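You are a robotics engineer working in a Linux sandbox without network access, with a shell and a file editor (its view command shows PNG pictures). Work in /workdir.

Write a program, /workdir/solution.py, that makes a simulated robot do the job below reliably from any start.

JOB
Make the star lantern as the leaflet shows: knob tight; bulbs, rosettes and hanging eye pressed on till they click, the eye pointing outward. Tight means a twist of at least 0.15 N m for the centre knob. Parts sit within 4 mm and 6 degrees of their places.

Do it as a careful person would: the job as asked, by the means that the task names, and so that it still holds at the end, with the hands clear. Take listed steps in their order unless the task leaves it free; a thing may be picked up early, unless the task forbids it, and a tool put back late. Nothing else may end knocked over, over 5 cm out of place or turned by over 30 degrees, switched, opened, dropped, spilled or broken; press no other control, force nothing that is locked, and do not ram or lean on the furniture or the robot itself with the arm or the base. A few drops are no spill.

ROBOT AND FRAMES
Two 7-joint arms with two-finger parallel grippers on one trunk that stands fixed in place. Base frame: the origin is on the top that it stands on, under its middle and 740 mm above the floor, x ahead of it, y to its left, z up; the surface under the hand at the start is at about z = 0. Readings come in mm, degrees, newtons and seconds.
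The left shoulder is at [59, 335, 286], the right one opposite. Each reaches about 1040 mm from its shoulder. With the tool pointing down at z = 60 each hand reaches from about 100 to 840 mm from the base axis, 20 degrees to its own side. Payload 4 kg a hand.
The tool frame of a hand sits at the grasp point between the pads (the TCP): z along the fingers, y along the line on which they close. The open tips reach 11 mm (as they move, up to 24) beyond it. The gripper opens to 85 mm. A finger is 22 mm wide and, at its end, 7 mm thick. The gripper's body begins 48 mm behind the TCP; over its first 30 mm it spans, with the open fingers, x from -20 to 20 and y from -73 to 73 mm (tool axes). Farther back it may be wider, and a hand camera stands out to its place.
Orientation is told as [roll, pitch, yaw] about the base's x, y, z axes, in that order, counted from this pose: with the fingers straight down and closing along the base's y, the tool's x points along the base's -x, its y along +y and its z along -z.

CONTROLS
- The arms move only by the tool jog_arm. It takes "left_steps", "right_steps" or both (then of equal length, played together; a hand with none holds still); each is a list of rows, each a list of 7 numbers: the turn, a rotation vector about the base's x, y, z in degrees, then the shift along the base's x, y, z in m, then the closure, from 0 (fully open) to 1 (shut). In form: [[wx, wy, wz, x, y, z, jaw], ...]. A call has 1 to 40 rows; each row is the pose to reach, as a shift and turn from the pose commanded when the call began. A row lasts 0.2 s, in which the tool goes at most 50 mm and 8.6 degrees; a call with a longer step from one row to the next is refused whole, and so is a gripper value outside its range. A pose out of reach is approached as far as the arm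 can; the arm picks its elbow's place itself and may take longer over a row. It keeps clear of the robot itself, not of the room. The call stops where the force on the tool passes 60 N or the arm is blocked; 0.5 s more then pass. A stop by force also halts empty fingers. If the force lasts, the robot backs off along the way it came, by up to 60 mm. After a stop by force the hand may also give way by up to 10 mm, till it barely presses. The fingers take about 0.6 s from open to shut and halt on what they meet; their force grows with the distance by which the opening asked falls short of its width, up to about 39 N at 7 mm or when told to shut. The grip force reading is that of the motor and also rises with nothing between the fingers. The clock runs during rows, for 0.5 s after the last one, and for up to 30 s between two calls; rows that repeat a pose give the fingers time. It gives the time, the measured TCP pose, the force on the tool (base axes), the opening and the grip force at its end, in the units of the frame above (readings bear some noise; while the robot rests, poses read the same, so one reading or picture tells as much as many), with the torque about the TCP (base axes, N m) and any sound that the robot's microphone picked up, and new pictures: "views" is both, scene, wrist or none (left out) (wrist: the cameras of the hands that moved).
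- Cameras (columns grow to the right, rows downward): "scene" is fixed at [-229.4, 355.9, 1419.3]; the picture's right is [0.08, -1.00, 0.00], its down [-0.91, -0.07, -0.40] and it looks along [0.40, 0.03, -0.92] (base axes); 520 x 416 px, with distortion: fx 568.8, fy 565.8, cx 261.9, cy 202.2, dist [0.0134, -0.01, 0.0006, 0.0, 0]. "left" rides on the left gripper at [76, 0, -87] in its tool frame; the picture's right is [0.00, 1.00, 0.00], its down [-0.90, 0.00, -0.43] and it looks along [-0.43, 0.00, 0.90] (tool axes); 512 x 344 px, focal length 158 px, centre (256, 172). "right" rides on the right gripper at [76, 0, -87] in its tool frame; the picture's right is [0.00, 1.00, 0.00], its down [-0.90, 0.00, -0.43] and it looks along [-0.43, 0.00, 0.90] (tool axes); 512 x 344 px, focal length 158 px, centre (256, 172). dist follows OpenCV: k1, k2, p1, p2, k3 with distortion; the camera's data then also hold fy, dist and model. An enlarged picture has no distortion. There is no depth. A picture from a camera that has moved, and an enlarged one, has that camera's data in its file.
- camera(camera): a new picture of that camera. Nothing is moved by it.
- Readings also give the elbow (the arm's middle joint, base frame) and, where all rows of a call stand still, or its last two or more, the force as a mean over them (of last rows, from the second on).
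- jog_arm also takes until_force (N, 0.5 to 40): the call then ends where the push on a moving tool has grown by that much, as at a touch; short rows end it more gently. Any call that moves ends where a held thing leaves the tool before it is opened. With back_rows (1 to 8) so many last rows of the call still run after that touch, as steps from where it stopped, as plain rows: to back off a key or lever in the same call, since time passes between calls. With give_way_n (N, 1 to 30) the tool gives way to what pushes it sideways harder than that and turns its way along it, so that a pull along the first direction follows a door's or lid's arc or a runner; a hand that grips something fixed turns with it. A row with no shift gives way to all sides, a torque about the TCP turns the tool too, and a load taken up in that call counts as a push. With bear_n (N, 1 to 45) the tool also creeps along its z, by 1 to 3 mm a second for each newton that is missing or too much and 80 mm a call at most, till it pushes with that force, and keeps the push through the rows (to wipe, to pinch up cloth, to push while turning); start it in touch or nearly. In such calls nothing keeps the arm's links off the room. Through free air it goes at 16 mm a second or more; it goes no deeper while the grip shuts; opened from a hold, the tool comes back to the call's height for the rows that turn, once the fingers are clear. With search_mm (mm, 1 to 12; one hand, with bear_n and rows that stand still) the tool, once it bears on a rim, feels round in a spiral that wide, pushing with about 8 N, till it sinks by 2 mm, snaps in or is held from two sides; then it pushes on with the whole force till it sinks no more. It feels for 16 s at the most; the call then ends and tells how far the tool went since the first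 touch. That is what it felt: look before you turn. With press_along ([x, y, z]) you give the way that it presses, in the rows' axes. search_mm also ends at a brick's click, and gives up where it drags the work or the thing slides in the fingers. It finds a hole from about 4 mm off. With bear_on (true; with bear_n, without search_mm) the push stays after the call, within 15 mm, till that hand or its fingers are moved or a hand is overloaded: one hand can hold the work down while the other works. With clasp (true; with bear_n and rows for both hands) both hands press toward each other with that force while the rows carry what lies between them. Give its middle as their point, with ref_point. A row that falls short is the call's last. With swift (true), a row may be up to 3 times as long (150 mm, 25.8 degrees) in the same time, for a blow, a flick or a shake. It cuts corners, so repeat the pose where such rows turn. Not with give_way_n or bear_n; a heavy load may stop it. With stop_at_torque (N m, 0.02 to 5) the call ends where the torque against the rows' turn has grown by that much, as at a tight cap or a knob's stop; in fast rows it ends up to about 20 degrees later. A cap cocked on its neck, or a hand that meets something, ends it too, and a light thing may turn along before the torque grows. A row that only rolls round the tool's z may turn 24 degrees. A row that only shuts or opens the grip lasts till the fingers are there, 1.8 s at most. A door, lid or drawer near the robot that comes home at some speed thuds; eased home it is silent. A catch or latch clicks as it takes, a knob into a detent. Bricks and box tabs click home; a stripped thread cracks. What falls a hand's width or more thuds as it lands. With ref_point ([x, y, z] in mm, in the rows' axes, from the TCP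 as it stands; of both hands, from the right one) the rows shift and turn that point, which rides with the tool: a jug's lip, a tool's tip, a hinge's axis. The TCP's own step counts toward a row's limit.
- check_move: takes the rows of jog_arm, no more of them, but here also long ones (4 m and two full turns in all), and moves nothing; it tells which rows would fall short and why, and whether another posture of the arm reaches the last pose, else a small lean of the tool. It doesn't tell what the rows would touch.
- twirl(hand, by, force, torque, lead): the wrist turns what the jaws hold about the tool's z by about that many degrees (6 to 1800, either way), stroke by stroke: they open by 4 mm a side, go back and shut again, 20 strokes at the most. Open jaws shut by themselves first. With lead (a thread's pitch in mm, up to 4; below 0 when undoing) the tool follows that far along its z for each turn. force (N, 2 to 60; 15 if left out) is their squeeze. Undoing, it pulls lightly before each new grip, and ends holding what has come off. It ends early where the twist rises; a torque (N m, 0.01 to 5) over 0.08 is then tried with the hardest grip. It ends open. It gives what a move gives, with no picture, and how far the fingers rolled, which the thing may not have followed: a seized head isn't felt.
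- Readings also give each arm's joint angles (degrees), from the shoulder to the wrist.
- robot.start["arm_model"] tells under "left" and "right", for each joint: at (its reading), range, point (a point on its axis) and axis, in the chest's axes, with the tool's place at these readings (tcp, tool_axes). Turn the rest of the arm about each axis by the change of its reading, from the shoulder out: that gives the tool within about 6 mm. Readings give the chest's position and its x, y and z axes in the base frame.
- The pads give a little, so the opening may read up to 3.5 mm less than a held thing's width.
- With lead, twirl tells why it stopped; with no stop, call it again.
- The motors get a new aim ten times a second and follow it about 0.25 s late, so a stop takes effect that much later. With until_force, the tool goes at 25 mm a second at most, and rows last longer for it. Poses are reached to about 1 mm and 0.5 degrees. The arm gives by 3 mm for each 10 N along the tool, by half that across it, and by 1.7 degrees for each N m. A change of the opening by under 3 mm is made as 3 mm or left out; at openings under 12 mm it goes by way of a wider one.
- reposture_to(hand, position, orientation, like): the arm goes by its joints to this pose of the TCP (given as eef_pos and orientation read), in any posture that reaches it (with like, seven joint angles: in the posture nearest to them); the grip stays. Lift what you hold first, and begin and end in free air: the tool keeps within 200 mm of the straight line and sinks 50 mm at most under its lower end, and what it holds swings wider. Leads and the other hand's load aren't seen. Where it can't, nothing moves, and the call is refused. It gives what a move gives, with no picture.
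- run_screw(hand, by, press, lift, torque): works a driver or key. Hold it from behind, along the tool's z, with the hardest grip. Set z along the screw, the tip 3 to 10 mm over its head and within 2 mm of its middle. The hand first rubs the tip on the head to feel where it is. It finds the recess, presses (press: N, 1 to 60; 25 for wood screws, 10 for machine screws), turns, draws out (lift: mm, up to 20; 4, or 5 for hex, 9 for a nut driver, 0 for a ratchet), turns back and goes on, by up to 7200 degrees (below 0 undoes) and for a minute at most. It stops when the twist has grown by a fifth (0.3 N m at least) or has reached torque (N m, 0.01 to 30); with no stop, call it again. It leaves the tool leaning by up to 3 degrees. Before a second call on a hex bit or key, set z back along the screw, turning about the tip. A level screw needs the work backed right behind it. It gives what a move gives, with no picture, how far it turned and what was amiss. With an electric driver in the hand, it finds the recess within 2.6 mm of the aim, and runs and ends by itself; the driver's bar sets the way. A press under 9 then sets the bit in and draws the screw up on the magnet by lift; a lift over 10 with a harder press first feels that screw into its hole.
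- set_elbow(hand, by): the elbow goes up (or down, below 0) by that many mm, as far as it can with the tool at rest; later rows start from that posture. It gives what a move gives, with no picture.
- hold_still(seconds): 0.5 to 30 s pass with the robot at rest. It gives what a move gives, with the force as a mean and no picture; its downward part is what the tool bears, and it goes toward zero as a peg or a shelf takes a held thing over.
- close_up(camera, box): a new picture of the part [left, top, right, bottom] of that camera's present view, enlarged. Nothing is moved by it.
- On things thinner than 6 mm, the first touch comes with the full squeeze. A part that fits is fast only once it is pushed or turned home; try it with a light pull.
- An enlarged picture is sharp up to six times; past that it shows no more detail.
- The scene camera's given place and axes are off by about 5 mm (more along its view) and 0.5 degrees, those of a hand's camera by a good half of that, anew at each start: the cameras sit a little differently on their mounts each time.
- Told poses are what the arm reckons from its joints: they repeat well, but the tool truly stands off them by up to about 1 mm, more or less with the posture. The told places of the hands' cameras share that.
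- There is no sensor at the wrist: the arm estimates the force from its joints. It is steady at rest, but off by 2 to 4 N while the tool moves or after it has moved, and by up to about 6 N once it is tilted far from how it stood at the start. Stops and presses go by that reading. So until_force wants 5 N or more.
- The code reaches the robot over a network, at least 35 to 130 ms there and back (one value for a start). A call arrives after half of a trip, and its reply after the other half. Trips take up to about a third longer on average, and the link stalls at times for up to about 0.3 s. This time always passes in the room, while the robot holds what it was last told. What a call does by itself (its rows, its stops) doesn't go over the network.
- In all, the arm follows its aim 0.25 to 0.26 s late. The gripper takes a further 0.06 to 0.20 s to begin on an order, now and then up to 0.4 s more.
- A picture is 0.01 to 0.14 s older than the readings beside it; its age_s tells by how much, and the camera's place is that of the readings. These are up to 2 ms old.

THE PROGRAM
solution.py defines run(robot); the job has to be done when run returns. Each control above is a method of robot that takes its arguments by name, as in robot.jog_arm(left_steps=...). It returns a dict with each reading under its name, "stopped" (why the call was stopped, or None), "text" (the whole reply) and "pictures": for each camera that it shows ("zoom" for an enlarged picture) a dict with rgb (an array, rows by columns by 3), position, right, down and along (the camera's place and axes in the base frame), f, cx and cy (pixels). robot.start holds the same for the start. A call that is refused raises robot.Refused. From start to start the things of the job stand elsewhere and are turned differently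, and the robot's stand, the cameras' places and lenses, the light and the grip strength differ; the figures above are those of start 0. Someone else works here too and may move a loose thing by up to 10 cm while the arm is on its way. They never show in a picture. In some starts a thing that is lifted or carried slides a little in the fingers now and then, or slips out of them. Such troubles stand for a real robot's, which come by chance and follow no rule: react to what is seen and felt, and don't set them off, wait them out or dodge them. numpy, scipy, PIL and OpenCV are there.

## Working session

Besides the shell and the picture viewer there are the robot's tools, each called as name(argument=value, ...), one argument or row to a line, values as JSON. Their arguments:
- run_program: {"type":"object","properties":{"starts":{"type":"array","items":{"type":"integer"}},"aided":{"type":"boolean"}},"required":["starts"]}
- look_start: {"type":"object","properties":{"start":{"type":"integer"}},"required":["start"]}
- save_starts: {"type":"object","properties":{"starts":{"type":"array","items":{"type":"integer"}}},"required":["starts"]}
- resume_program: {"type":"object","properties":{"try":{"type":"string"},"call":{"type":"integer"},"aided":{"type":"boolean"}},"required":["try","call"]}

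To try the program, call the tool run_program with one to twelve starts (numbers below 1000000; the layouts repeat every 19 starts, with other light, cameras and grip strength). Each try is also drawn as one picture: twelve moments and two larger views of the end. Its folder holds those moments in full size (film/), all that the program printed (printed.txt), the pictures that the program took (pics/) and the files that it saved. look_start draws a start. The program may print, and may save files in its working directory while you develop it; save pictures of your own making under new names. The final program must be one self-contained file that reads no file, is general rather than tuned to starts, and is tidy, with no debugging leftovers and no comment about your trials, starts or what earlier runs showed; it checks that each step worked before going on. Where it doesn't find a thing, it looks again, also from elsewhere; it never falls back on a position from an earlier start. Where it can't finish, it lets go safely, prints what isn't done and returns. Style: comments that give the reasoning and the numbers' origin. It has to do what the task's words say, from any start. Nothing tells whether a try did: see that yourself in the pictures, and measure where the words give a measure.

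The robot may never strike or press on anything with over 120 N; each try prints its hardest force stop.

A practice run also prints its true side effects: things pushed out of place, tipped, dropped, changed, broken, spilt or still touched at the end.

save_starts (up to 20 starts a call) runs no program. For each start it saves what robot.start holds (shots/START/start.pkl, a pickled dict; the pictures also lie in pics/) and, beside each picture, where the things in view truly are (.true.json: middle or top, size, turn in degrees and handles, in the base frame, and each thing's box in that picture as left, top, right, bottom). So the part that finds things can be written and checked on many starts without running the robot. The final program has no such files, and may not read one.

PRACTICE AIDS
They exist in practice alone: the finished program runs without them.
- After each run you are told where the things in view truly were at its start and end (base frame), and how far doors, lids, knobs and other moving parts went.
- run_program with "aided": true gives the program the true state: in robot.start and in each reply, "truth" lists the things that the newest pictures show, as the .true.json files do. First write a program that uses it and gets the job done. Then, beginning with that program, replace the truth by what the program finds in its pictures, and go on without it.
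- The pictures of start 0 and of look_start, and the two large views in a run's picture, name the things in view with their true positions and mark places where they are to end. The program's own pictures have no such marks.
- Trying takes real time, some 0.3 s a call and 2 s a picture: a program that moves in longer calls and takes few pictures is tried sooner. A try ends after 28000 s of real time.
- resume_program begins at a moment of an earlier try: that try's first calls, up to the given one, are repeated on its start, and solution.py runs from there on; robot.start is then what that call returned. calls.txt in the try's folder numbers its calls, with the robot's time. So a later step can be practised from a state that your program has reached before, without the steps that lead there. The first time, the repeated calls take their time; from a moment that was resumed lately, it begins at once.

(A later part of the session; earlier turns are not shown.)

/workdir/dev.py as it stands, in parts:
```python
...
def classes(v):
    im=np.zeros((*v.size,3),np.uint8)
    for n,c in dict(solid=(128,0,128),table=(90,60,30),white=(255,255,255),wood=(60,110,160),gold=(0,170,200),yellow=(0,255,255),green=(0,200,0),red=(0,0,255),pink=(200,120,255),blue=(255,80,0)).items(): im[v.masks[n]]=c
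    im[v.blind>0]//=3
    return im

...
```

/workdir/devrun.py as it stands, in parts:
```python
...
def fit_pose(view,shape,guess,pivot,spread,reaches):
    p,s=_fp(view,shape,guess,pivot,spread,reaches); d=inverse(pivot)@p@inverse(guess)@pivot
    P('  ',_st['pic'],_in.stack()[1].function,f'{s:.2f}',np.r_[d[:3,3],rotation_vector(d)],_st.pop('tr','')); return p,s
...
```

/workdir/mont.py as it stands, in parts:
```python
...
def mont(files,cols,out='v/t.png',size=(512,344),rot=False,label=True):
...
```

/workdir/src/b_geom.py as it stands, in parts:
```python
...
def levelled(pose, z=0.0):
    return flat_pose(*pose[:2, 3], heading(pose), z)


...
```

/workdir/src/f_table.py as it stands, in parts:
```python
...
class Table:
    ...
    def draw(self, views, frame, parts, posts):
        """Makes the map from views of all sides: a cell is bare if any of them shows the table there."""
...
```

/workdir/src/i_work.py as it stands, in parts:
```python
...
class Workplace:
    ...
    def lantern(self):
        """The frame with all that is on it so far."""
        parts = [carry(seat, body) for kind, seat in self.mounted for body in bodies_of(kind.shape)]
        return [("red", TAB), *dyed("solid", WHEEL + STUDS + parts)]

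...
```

```bash
cd /workdir && cat runs/017_start2/printed.txt | sort | uniq -c; grep -v REFUSED runs/017_start2/log.txt | grep -E '==|bear_n|until_force.: 6. \[|check_seated|stopped|SETB' | grep -v "couldn't" | sed -e 's/; the commanded pose.*//' -e "s/'//g" -e 's/jog_a//' -e 's/ Mz [^ ]*//' -e 's/stops so far: 1//' -e 's/ (.* hand)//' | awk '/== 5/{f=1} /== 10/{f=0} /== 12/{f=1} f' | cut -c1-135
```

```text
      1 bulb: no click
     15 bulb: the arm couldn't reach
      1 bulb: the arm was stopped on its way
      1 green point: it has been moved
      4 rosette: it has been moved
      4 rosette: no click
      2 rosette: the arm couldn't reach
      1 rosette: the frame has moved
== 5 bulb c234 t439 frame [347.6 -84.9] 0.6
   c276 t511  {until_force: 6} [ 387.7 -332.7  -11.5] F [1.3, 1.2, 3.5] w 16.8 28.3 row 6: touch 
== 5 bulb c278 t514 frame [347.6 -84.9] 0.6
   c296 t547  {until_force: 6} [-38.4 509.7 -11.3] F [-0.5, 2.2, 7.1] w 16.8 28.1  
== 5 bulb c298 t550 frame [347.6 -84.9] 0.6
   c316 t584  {until_force: 6} [-288.6  422.   -11.7] F [1.4, 0.1, 7.2] w 16.8 28.4  
== 5 bulb c318 t586 frame [347.6 -84.9] 0.6
   c336 t620  {until_force: 6} [501.7 -94.8 -11.4] F [2.7, 1.0, 3.1] w 16.8 28.4 row 6: touch 
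== 5 bulb c338 t622 frame [347.6 -84.9] 0.6
   c386 t706  {until_force: 6} [-0.3 -0.  16.5] F [1.0, 2.3, 2.2] w 16.5 28.6 row 4: touch 
   c387 t724  {bear_n: 7, search_mm: 4} [ 2.4 -3.6 12.7] F [3.8, 4.8, 7.4] w 16.5 28.5  [the left tool went since the first touch: [2.1
   c388 t740  {bear_n: 7, search_mm: 4} [ 5.9 -7.2  5.6] F [0.7, 2.6, 2.6] w 16.5 28.8 row 2: it sank and bears again, or is held from 
   c395 t747  {until_force: 6} [-0.5 -0.7  9.4] F [0.1, 1.3, 2.4] w 16.5 28.9 row 9: touch 
   c396 t751  {bear_n: 7, search_mm: 4} [-3.3 -1.   2.7] F [0.5, 1.0, 2.6] w 16.5 28.6 row 2: it sank and bears again, or is held from 
   c397 t752  {bear_n: 14} [-3.2 -1.   2.5] F [-2.6, 4.6, 15.0] w 16.5 28.9  
   c398 t754  {bear_n: 19} [-3.1 -1.1  2.4] F [-3.3, 5.5, 18.4] w 16.5 28.7  
   c399 t755  {bear_n: 24} [-2.6 -0.7  0.1] F [-4.0, 7.0, 21.7] w 16.5 29.3  
   c400 t757  {bear_n: 29} [-1.9 -1.3 -3.6] F [-5.5, 8.6, 29.2] w 16.5 29.4  
   p0404 check_seated 0.43 [-0.1  0.3  1.8  0.3 -0.2  0.2] 
   c411 t771  {bear_n: 20}  F [-1.3, 3.9, 20.1] w 0.0 22.4  [heard: snap]
== 6 bulb c412 t772 frame [345.5 -86.2] 0.1
   c444 t831 repos {}  F [1.5, -1.5, 3.5] w 85.5 0.1 stopped: the arm was blocked (hand on something outside)
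   SETBACK c444 the arm was stopped on its way
== 6 bulb c444 t831 frame [345.5 -86.2] 0.1
   c463 t874  {until_force: 6} [-179.3    4.   -11.3] F [1.1, 0.5, 2.2] w 16.8 29.0 row 6: touch []
== 6 bulb c465 t876 frame [345.5 -86.2] 0.1
   c485 t908  {until_force: 6} [-153.6   93.2  -11.2] F [1.0, 0.2, 0.6] w 16.5 28.7 row 6: touch []
== 6 bulb c487 t910 frame [345.5 -86.2] 0.1
   c507 t950  {until_force: 6} [  49.6 -174.5  -11.1] F [0.0, -1.4, 2.9] w 16.5 28.6 row 6: touch []
== 6 bulb c509 t952 frame [345.5 -86.2] 0.1
   c536 t1001  {until_force: 6} [-0.1  0.2 16.3] F [-0.6, 1.0, 3.4] w 16.5 29.0 row 4: touch []
   c537 t1018  {bear_n: 7, search_mm: 4} [-2.8  2.9  8.6] F [3.7, 2.6, 6.3] w 16.5 28.7  [the left tool went since the first touch: [-1
   c538 t1028  {bear_n: 7, search_mm: 4} [-1.5  0.7 -1.8] F [-0.9, 0.7, 1.3] w 16.5 28.6 row 2: it sank and bears again, or is held fro
   c539 t1029  {bear_n: 14} [-2.2  0.6 -3.3] F [-0.3, 0.1, 14.1] w 16.5 29.1  []
   p0543 check_seated 0.31 [-0.3  1.  -1.5 -1.  -0.3 -0. ] 
   c550 t1043  {bear_n: 20}  F [0.5, 1.8, 19.3] w 0.0 20.8  []
   c551 t1044  {bear_n: 28}  F [-0.9, 2.4, 28.5] w 0.0 20.6  []
   c552 t1046  {bear_n: 36}  F [-2.3, 3.9, 35.9] w 0.0 20.3  []
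== 7 bulb c553 t1047 frame [338.7 -88.2] 0.4
   c580 t1098  {until_force: 6} [0.1 0.1 2.6] F [0.7, -0.9, 3.8] w 16.8 28.5 row 13: touchs li []
   c581 t1099  {bear_n: 14} [0.2 0.1 2.2] F [1.3, -2.2, 13.1] w 16.8 28.6  []
   c582 t1100  {bear_n: 19} [ 0.1 -0.   1.4] F [0.3, -2.5, 19.5] w 16.8 28.9  [heard: snap, ]
   p0586 check_seated 0.69 [ 0.3 -0.5 -0.6  0.  -0.5  0.1] 
== 8 bulb c586 t1103 frame [343.9 -90.1] -0.4
   c627 t1181  {until_force: 6} [  56.8 -173.6  -11.8] F [1.3, -3.1, 3.3] w 16.8 28.8 row 6: touch []
== 8 bulb c629 t1183 frame [343.9 -90.1] -0.4
   c650 t1224  {until_force: 6} [-29.2 251.3 -11.7] F [-0.6, -1.7, 5.8] w 16.8 28.3  []
== 8 bulb c652 t1227 frame [343.9 -90.1] -0.4
   c670 t1260  {until_force: 6} [  28.8 -251.1  -11.6] F [-0.2, -1.4, 2.5] w 16.8 28.3 row 6: touch []
== 8 bulb c672 t1262 frame [343.9 -90.1] -0.4
   c695 t1300  {until_force: 6} [0.3 0.2 2. ] F [2.2, 0.3, 3.0] w 16.8 28.9 row 13: touchs li []
   c696 t1301  {bear_n: 14} [0.5 0.1 1.7] F [0.4, -0.1, 14.0] w 16.8 28.7  []
   c697 t1302  {bear_n: 19} [ 0.4 -0.1  0.6] F [-0.2, -0.3, 18.6] w 16.8 28.8  [heard: snap, ]
   p0701 check_seated 0.25 [-0.1  0.1  1.1 -0.2 -0.1 -0. ] 
== 9 bulb c701 t1305 frame [343.6 -90.8] 0.2
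   c742 t1381  {until_force: 6} [320.5 456.3 -13.6] F [0.9, 0.0, 2.9] w 16.8 29.1 row 6: touch []
== 9 bulb c744 t1383 frame [343.6 -90.8] 0.2
   c763 t1416  {until_force: 6} [-235.2  506.1  -13.9] F [0.7, -0.4, 5.1] w 16.5 28.8  []
== 9 bulb c765 t1419 frame [343.6 -90.8] 0.2
   c783 t1451  {until_force: 6} [ 49.9 555.8 -12.9] F [1.4, -0.9, 3.2] w 16.5 29.1 row 6: touch []
== 9 bulb c785 t1453 frame [343.6 -90.8] 0.2
   c804 t1486  {until_force: 6} [506.1 235.  -12.7] F [1.7, -1.0, 6.1] w 16.5 28.6  []
== 9 bulb c806 t1489 frame [343.6 -90.8] 0.2
   c826 t1522  {until_force: 6} [-456.6  321.2  -12.9] F [1.8, -2.0, 4.2] w 16.5 28.8 row 6: touch []
== 9 bulb c828 t1525 frame [343.6 -90.8] 0.2
   c877 t1612  {until_force: 6} [-0.1 -0.1 16.5] F [0.2, 1.0, 1.9] w 16.5 29.1 row 4: touch []
   c878 t1621  {bear_n: 7, search_mm: 4} [ 3.2  3.6 11.3] F [-0.9, 1.9, 3.3] w 16.5 28.6 row 2: it sank and bears again, or is held fro
   c879 t1638  {bear_n: 7, search_mm: 4} [4.1 2.9 9.7] F [-2.5, 2.2, 8.7] w 16.5 28.8  [the left tool went since the first touch: [1.0,
   c886 t1644  {until_force: 6} [-0.5  0.1 15.7] F [-0.4, 0.5, 1.8] w 16.5 28.6 row 5: touch []
   c887 t1657  {bear_n: 7, search_mm: 4} [-5.5  2.   3.1] F [-0.1, 2.0, 3.5] w 16.5 28.2 row 2: it sank and bears again, or is held fro
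   c888 t1658  {bear_n: 14} [-5.4  1.8  2.7] F [-1.4, 4.7, 13.9] w 16.5 28.4  []
   c889 t1660  {bear_n: 19} [-5.2  1.6  2.1] F [-2.1, 6.8, 19.3] w 16.5 29.0  []
   c890 t1661  {bear_n: 24} [-5.1  1.6  2. ] F [-3.3, 8.2, 25.2] w 16.5 28.7  []
   c891 t1662  {bear_n: 29} [-4.9  1.6  1.9] F [-2.6, 7.9, 28.4] w 16.5 28.9  []
   p0895 check_seated 0.50 [-0.   0.3  1.7  0.1 -0.  -0.1] 
   c902 t1675  {bear_n: 20}  F [-1.9, 4.6, 18.8] w 0.0 21.0  [heard: snap, ]
== 12 rosette c994 t2005 frame [343.8 -90.7] 0.1
   c1015 t2041  {until_force: 6} [-0.5 -0.1  0.1] F [0.5, 1.7, 6.0] w 36.0 28.6  []
   c1016 t2042  {bear_n: 14} [-0.6 -0.1  0. ] F [-1.5, -0.1, 15.1] w 36.0 28.7  []
   c1017 t2043  {bear_n: 19} [-0.5 -0.1  0.1] F [-2.1, -0.8, 18.7] w 36.0 29.0  []
   c1018 t2045  {bear_n: 24} [-0.5 -0.  -0. ] F [-3.2, -1.8, 23.9] w 36.0 28.7  []
   c1019 t2046  {bear_n: 29} [-0.7  0.  -0.3] F [-4.3, -2.1, 28.7] w 36.0 28.5  []
   p1023 check_seated 0.51 [-0.6 -0.7 -2.1 -0.2 -0.2  0. ] 
   c1030 t2059  {bear_n: 20}  F [-3.7, -3.7, 19.9] w 0.0 18.7  []
   c1031 t2061  {bear_n: 28}  F [-6.2, -5.9, 29.2] w 0.0 19.0  []
   c1032 t2062  {bear_n: 36}  F [-8.5, -7.4, 37.0] w 0.0 18.6  []
== 13 rosette c1033 t2064 frame [334.9 -89. ] -4.8
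   c1055 t2098  {until_force: 6} [0.4 0.1 8.6] F [1.7, -0.6, 3.4] w 35.7 28.7 row 6: touch []
   c1056 t2113  {bear_n: 7, search_mm: 4} [-5.4  3.3 -2.6] F [2.7, -1.3, 4.5] w 35.1 27.1 row 2: it sank and bears again, or is held fr
   p1060 check_seated 0.13 [-0.1 -0.1  0.1  0.  -0.1  0.1] 
   c1067 t2125  {bear_n: 20}  F [-1.9, -0.4, 18.9] w 0.0 19.0  []
   c1068 t2127  {bear_n: 28}  F [-4.1, -1.3, 27.7] w 0.0 18.9  []
   c1069 t2128  {bear_n: 36}  F [-6.3, -2.3, 36.5] w 0.0 19.2  []
== 14 rosette c1070 t2129 frame [332.  -89.5] -5.4
   c1092 t2163  {until_force: 6} [-0.5 -0.1  7.2] F [1.2, -0.3, 3.2] w 34.8 28.3 row 7: touch []
   c1093 t2175  {bear_n: 7, search_mm: 4} [ 1.9 -0.6  2.6] F [1.3, 0.6, 2.8] w 34.8 29.1 row 2: it sank and bears again, or is held fro
   c1094 t2176  {bear_n: 14} [ 1.3 -0.6  1.6] F [1.5, -1.2, 13.0] w 34.8 29.2  []
   c1095 t2178  {bear_n: 19} [-0.8  0.  -2.7] F [2.9, -0.5, 15.2] w 34.8 29.1  []
   p1099 check_seated 0.58 [ 0.5  0.9  1.8 -0.1  0.  -0.3] 
   c1106 t2189  {bear_n: 20}  F [-0.4, -3.9, 19.4] w 0.0 19.2  []
   c1107 t2190  {bear_n: 28}  F [-2.1, -6.6, 29.8] w 0.0 19.4  []
   c1108 t2191  {bear_n: 36}  F [-3.2, -8.0, 35.9] w 0.0 19.2  []
== 15 rosette c1109 t2193 frame [333.8 -91.1] -5.6
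   c1129 t2225  {until_force: 6} [ 0.3 -0.2  0.3] F [1.6, -0.7, 8.3] w 35.1 29.3  []
   c1130 t2226  {bear_n: 14} [ 0.3 -0.1  0.2] F [1.2, -1.0, 14.3] w 35.1 29.6  []
   c1131 t2228  {bear_n: 19} [ 0.3 -0.2  0.1] F [2.4, -2.1, 19.7] w 34.8 29.2  []
   c1132 t2229  {bear_n: 24} [ 0.3 -0.2 -0. ] F [0.7, -1.1, 22.6] w 34.8 28.6  []
   c1133 t2230  {bear_n: 29} [ 0.4  0.  -3.1] F [3.3, -0.4, 25.8] w 34.8 28.6  []
   p1137 check_seated 0.65 [ 0.3 -0.4 -0.6 -0.   0.6 -0.1] 
   SETBACK c1144 the frame has moved
== 15 rosette c1144 t2251 frame [335.  -86.8] -6.3
   SETBACK c1153 it has been moved
== 15 rosette c1153 t2264 frame [335.  -86.8] -6.3
   SETBACK c1161 it has been moved
== 15 rosette c1161 t2274 frame [335.  -86.8] -6.3
   SETBACK c1169 it has been moved
== 15 rosette c1169 t2282 frame [335.  -86.8] -6.3
   SETBACK c1177 it has been moved
== 15 rosette c1177 t2292 frame [335.  -86.8] -6.3
   c1205 t2327  {until_force: 6} [ 0.5  0.8 15. ] F [0.0, 1.7, 2.6] w 36.0 28.5 row 4: touch []
   c1206 t2330  {bear_n: 7, search_mm: 4} [4.5 2.5 8.7] F [0.6, 1.0, 1.6] w 36.0 28.9 row 2: it sank and bears again, or is held from t
   c1207 t2348  {bear_n: 7, search_mm: 4} [ 9.7 -1.6  2. ] F [-5.1, 7.2, 10.3] w 35.1 28.7  [the left tool went since the first touch: 
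   c1208 t2349  {bear_n: 14} [ 9.6 -1.6  2. ] F [-4.7, 8.4, 13.8] w 35.1 28.7  []
   c1209 t2350  {bear_n: 19} [ 9.5 -1.7  1.8] F [-5.5, 10.3, 18.7] w 34.8 29.3  []
   c1210 t2352  {bear_n: 24} [ 8.4 -2.2 -0.2] F [-5.8, 10.5, 22.6] w 34.8 28.8  []
   c1211 t2353  {bear_n: 29} [ 7.4 -2.4 -2.2] F [-4.9, 9.8, 28.5] w 34.8 28.7  []
   p1215 check_seated 0.00 [ 0.   0.1 -0.  -0.1  0.   0.1] 
   c1222 t2368  {bear_n: 20}  F [-2.7, 4.9, 19.4] w 0.0 21.5  []
   c1223 t2370  {bear_n: 28}  F [-7.6, 7.6, 26.2] w 0.0 21.8  []
   c1224 t2371  {bear_n: 36}  F [-9.3, 10.8, 36.4] w 0.0 21.7  []
== 16 rosette c1225 t2372 frame [328.4 -83.7] -12.7
== 16 rosette c1286 t2505 frame [328.4 -83.7] -12.7
```

```bash
cd /workdir && awk '/== 5 bulb c338/{f=1} /== 6 bulb c444/{f=0} f' runs/017_start2/log.txt | grep -v bear_n | cut -c1-170; awk '/== 12 ros/{f=1} /== 15 rosette c1144/{f=0} f' runs/017_start2/log.txt | grep -E 'plan|fit_frame|measure_load|==' | cut -c1-170
```

```text
== 5 bulb c338 t622 frame [347.6 -84.9] 0.6
   p0344 locate [ 580.  -559.9] 0.94 [ 587.5 -554.1]
   p0344 measure_lying 0.98 [-0.2 -0.1  0.  -0.  -0.   0.5] 
   plan 2.28 right RELAY0 [422.5 164.3] | lean 0 str 0.02 intr 0.00 | lean 0 str 0.00 intr 0.00
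   p0347 measure_lying 0.74 [-0.4  1.2  0.   0.   0.  -0.3] 
   p0352 measure_load 0.71 [-0.2 -0.4 -0.1 -0.  -0.5 -0.5]  true [ 0.7 -0.2  0.6]
   c354 t649 repos {}  F [1.1, 0.2, 2.0] Mz -0.01 w 16.5 28.5  ['like [54. 54. -0. 73.  0. 52.  5.] got [53. 43. -2. 40.  2. 97.  5.]']
   c356 t654 jog_a {'until_force': 6}  F [0.7, -0.7, 4.2] Mz -0.01 w 16.5 28.4 row 6 (right hand): touch 
   p0363 locate [419.9 159.9] 0.94 [418.2 162. ]
   p0363 measure_lying 0.98 [ 0.1 -0.3  0.  -0.   0.  -0.2] 
   plan 0.91 left direct | lean 55 str 0.14 intr 0.00 | lean 35 str 0.03 intr 0.00
   p0372 measure_lying 1.00 [-0.3 -1.3 -0.   0.  -0.  -0.5] 
   p0377 measure_load 0.81 [-0.8  0.4  0.1  0.  -2.  -0.8]  true [ 0.8  0.8 -0.1]
   p0383 fit_frame 0.79 [ 2.6 -3.9 -2.6 -0.1  0.3 -0.2]  true [ 0.2 -1.7 -1.2]
   p0384 measure_load 0.41 [ 0.4  0.9  0.1 -0.  -0.  -0.4]  true [ 0.2 -1.7 -1.2]
   c386 t706 jog_a {'until_force': 6} [-0.3 -0.  16.5] F [1.0, 2.3, 2.2] Mz 0.02 w 16.5 28.6 row 4 (left hand): touch 
   p0392 fit_frame 0.81 [-0.1 -0.3 -2.5 -0.1  0.3  0. ]  true [-0.1 -2.5  6.2]
   p0393 measure_load 0.12 [ 0.6  0.4  0.  -0.   0.   0.1]  true [-0.1 -2.5  6.2]
   c395 t747 jog_a {'until_force': 6} [-0.5 -0.7  9.4] F [0.1, 1.3, 2.4] Mz 0.1 w 16.5 28.9 row 9 (left hand): touch 
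   p0403 fit_frame 0.71 [-0.4  0.4 -2.3 -0.1  0.3  0.1] 
   p0404 check_seated 0.43 [-0.1  0.3  1.8  0.3 -0.2  0.2] 
   p0408 fit_frame 0.46 [-4.3  2.4 -0.3 -0.   0.  -0.5] 
   c410 t769 jog_a {'until_force': 6}  F [0.2, 1.2, 7.3] Mz 0.18 w 0.0 22.1  
== 6 bulb c412 t772 frame [345.5 -86.2] 0.1
   p0417 locate [ 219.1 -315. ] 0.83 [ 216.1 -312. ]
   p0417 measure_lying 0.86 [-0.8  0.4  0.   0.   0.  -5.6] 
   plan 2.06 left RELAY0 [460. 125.] | lean 0 str 0.03 intr 0.00 | lean 0 str 0.04 intr 0.00
   p0420 measure_lying 0.91 [ 0.7 -2.1 -0.  -0.  -0.  -2.4] 
   p0425 measure_load 0.55 [-0.   0.8  0.  -0.   0.7  0.3]  true [ 0.7 -0.8  0.7]
   c430 t800 jog_a {'until_force': 6}  F [0.3, 2.3, 3.0] Mz 0.24 w 16.8 28.9 row 6 (left hand): touch 
   p0438 locate [460.  119.9] 0.89 [451.8 114.4]
   p0438 measure_lying 0.94 [ 0.1  0.6  0.  -0.  -0.   2.2] 
   plan 0.69 right direct | lean 55 str 0.01 intr 0.00 | lean 35 str 0.00 intr 0.00
   c444 t831 repos {}  F [1.5, -1.5, 3.5] Mz 0.05 w 85.5 0.1 stopped (right hand): the arm was blocked (hand on something outside); the commanded pose is now the measured
   SETBACK c444 the arm was stopped on its way
== 12 rosette c994 t2005 frame [343.8 -90.7] 0.1
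   plan 0.12 right direct | lean 20 str 0.01 intr 0.00 | lean 20 str 0.01 intr 0.00
   p1008 measure_load 0.45 [-1.3 -0.4 -0.  -0.   0.3  0.2]  true [-1.  -0.2 -0.3]
   p1012 fit_frame 0.63 [-8.   2.2  0.4  0.  -0.  -2.8]  true [ 0.8 -0.5 -0.6]
   p1013 measure_load 0.76 [-0.3  0.4 -0.  -0.  -0.2  0.2]  true [ 0.8 -0.5 -0.6]
   p1022 fit_frame 0.65 [-2.7 -0.5 -0.3 -0.1 -0.1 -1.1] 
   p1027 fit_frame 0.65 [ 1.9  0.1 -0.3 -0.   0.  -1.1] 
== 13 rosette c1033 t2064 frame [334.9 -89. ] -4.8
   plan 0.12 right direct | lean 20 str 0.00 intr 0.00 | lean 20 str 0.01 intr 0.00
   p1048 measure_load 0.60 [-1.  -0.3  0.  -0.   0.5  0.1]  true [-0.3 -0.3 -0.2]
   p1052 fit_frame 0.49 [ 0.8  1.9 -0.2 -0.   0.1 -0.3]  true [0.  0.2 0.1]
   p1053 measure_load 0.82 [-0.1 -0.3 -0.   0.  -0.3 -0.1]  true [ 0.   0.2 -0.9]
   p1059 fit_frame 0.39 [-3.2 -2.8  0.2 -0.1 -0.1  0.9] 
   p1064 fit_frame 0.47 [-3.7 -2.6 -0.1 -0.1 -0.  -0.3] 
== 14 rosette c1070 t2129 frame [332.  -89.5] -5.4
   plan 0.00 right direct | lean 0 str 0.00 intr 0.00 | lean 0 str 0.00 intr 0.00
   p1085 measure_load 0.55 [-0.6 -0.3 -0.  -0.   0.1  0.2]  true [-1.3  0.9  0.5]
   p1089 fit_frame 0.54 [ 2.2 -4.1  0.6 -0.  -0.1  0.5]  true [ 0.5 -0.6  0.1]
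   p1090 measure_load 0.51 [-0.4 -0.1  0.   0.   0.1 -0.2]  true [ 0.5 -0.6  0.1]
   p1098 fit_frame 0.51 [-0.   3.2  0.5 -0.  -0.1 -0.4] 
   p1103 fit_frame 0.58 [-0.1 -0.5  0.2 -0.  -0.  -0.3] 
== 15 rosette c1109 t2193 frame [333.8 -91.1] -5.6
   plan 0.38 right direct | lean 35 str 0.03 intr 0.00 | lean 35 str 0.00 intr 0.00
   p1122 measure_load 0.11 [-0.7 -0.1 -0.  -0.   0.2  0. ]  true [ 0.4 -0.3 -0.3]
   p1126 fit_frame 0.53 [ 0.5  4.6 -0.1 -0.  -0.  -0.4]  true [ 0.6  0.6 -0.2]
   p1127 measure_load 0.93 [-0.1 -0.7 -0.  -0.  -1.1 -0.1]  true [ 0.6  0.6 -0.2]
   p1136 fit_frame 0.46 [ 0.3 -0.2  0.  -0.1  0.  -0.3] 
   p1144 fit_frame 0.38 [-6.5  4.1 -0.2  0.   0.   0.9] 
```

View /workdir/runs/017_start2/film.png

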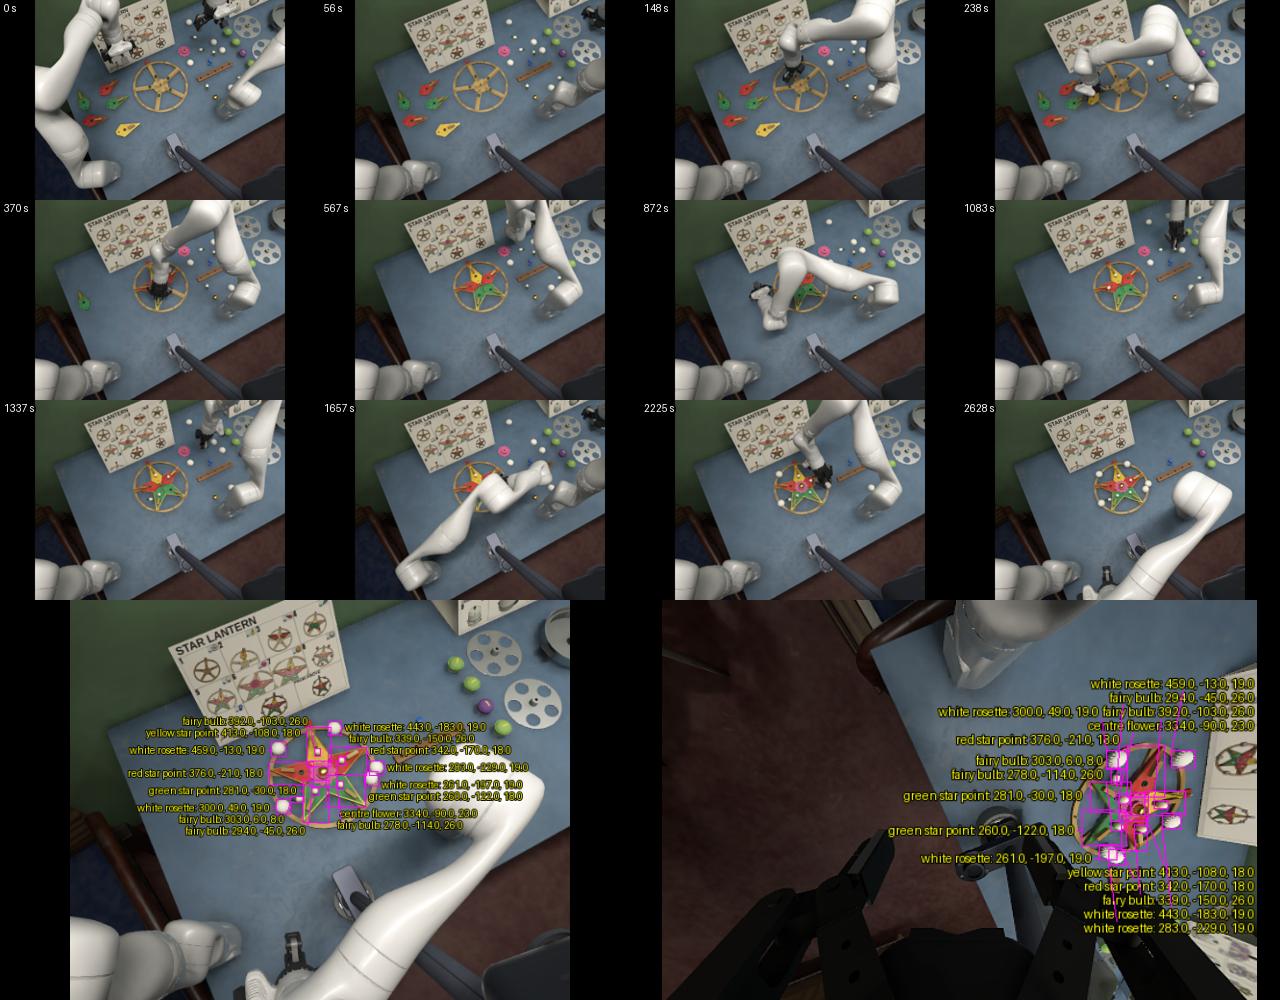

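```bash
cd /workdir && grep calib runs/017_start2/log.txt; ./p <<'E'
ims=[]
for run,n in [('017_start2',383),('017_start2',1012),('017_start2',1052)]:
    v,p=pv(run,n,True); g=levelled(p['frame']); L=lantern(p)
    pose,s=fit_pose(v,L,g,g,(8,8,1.5,.4,.4,4),(10,5,2.5,1.2,1)); print(s,p['gains'])
    ims+= [draw(v,L,pose,1.5),classes(v)]
mont(ims,2,size=(768,516))
E
```

```text
   calib 6 0.99 [-0.52, -0.41, -0.23, 0.83, 0.37, -1.0, -0.01, -0.06, 0.22]
0.7902208201892744 [0.99 1.   1.03]
0.6282051282051282 [0.95 1.   1.05]
0.49272349272349275 [0.95 1.   1.05]
```

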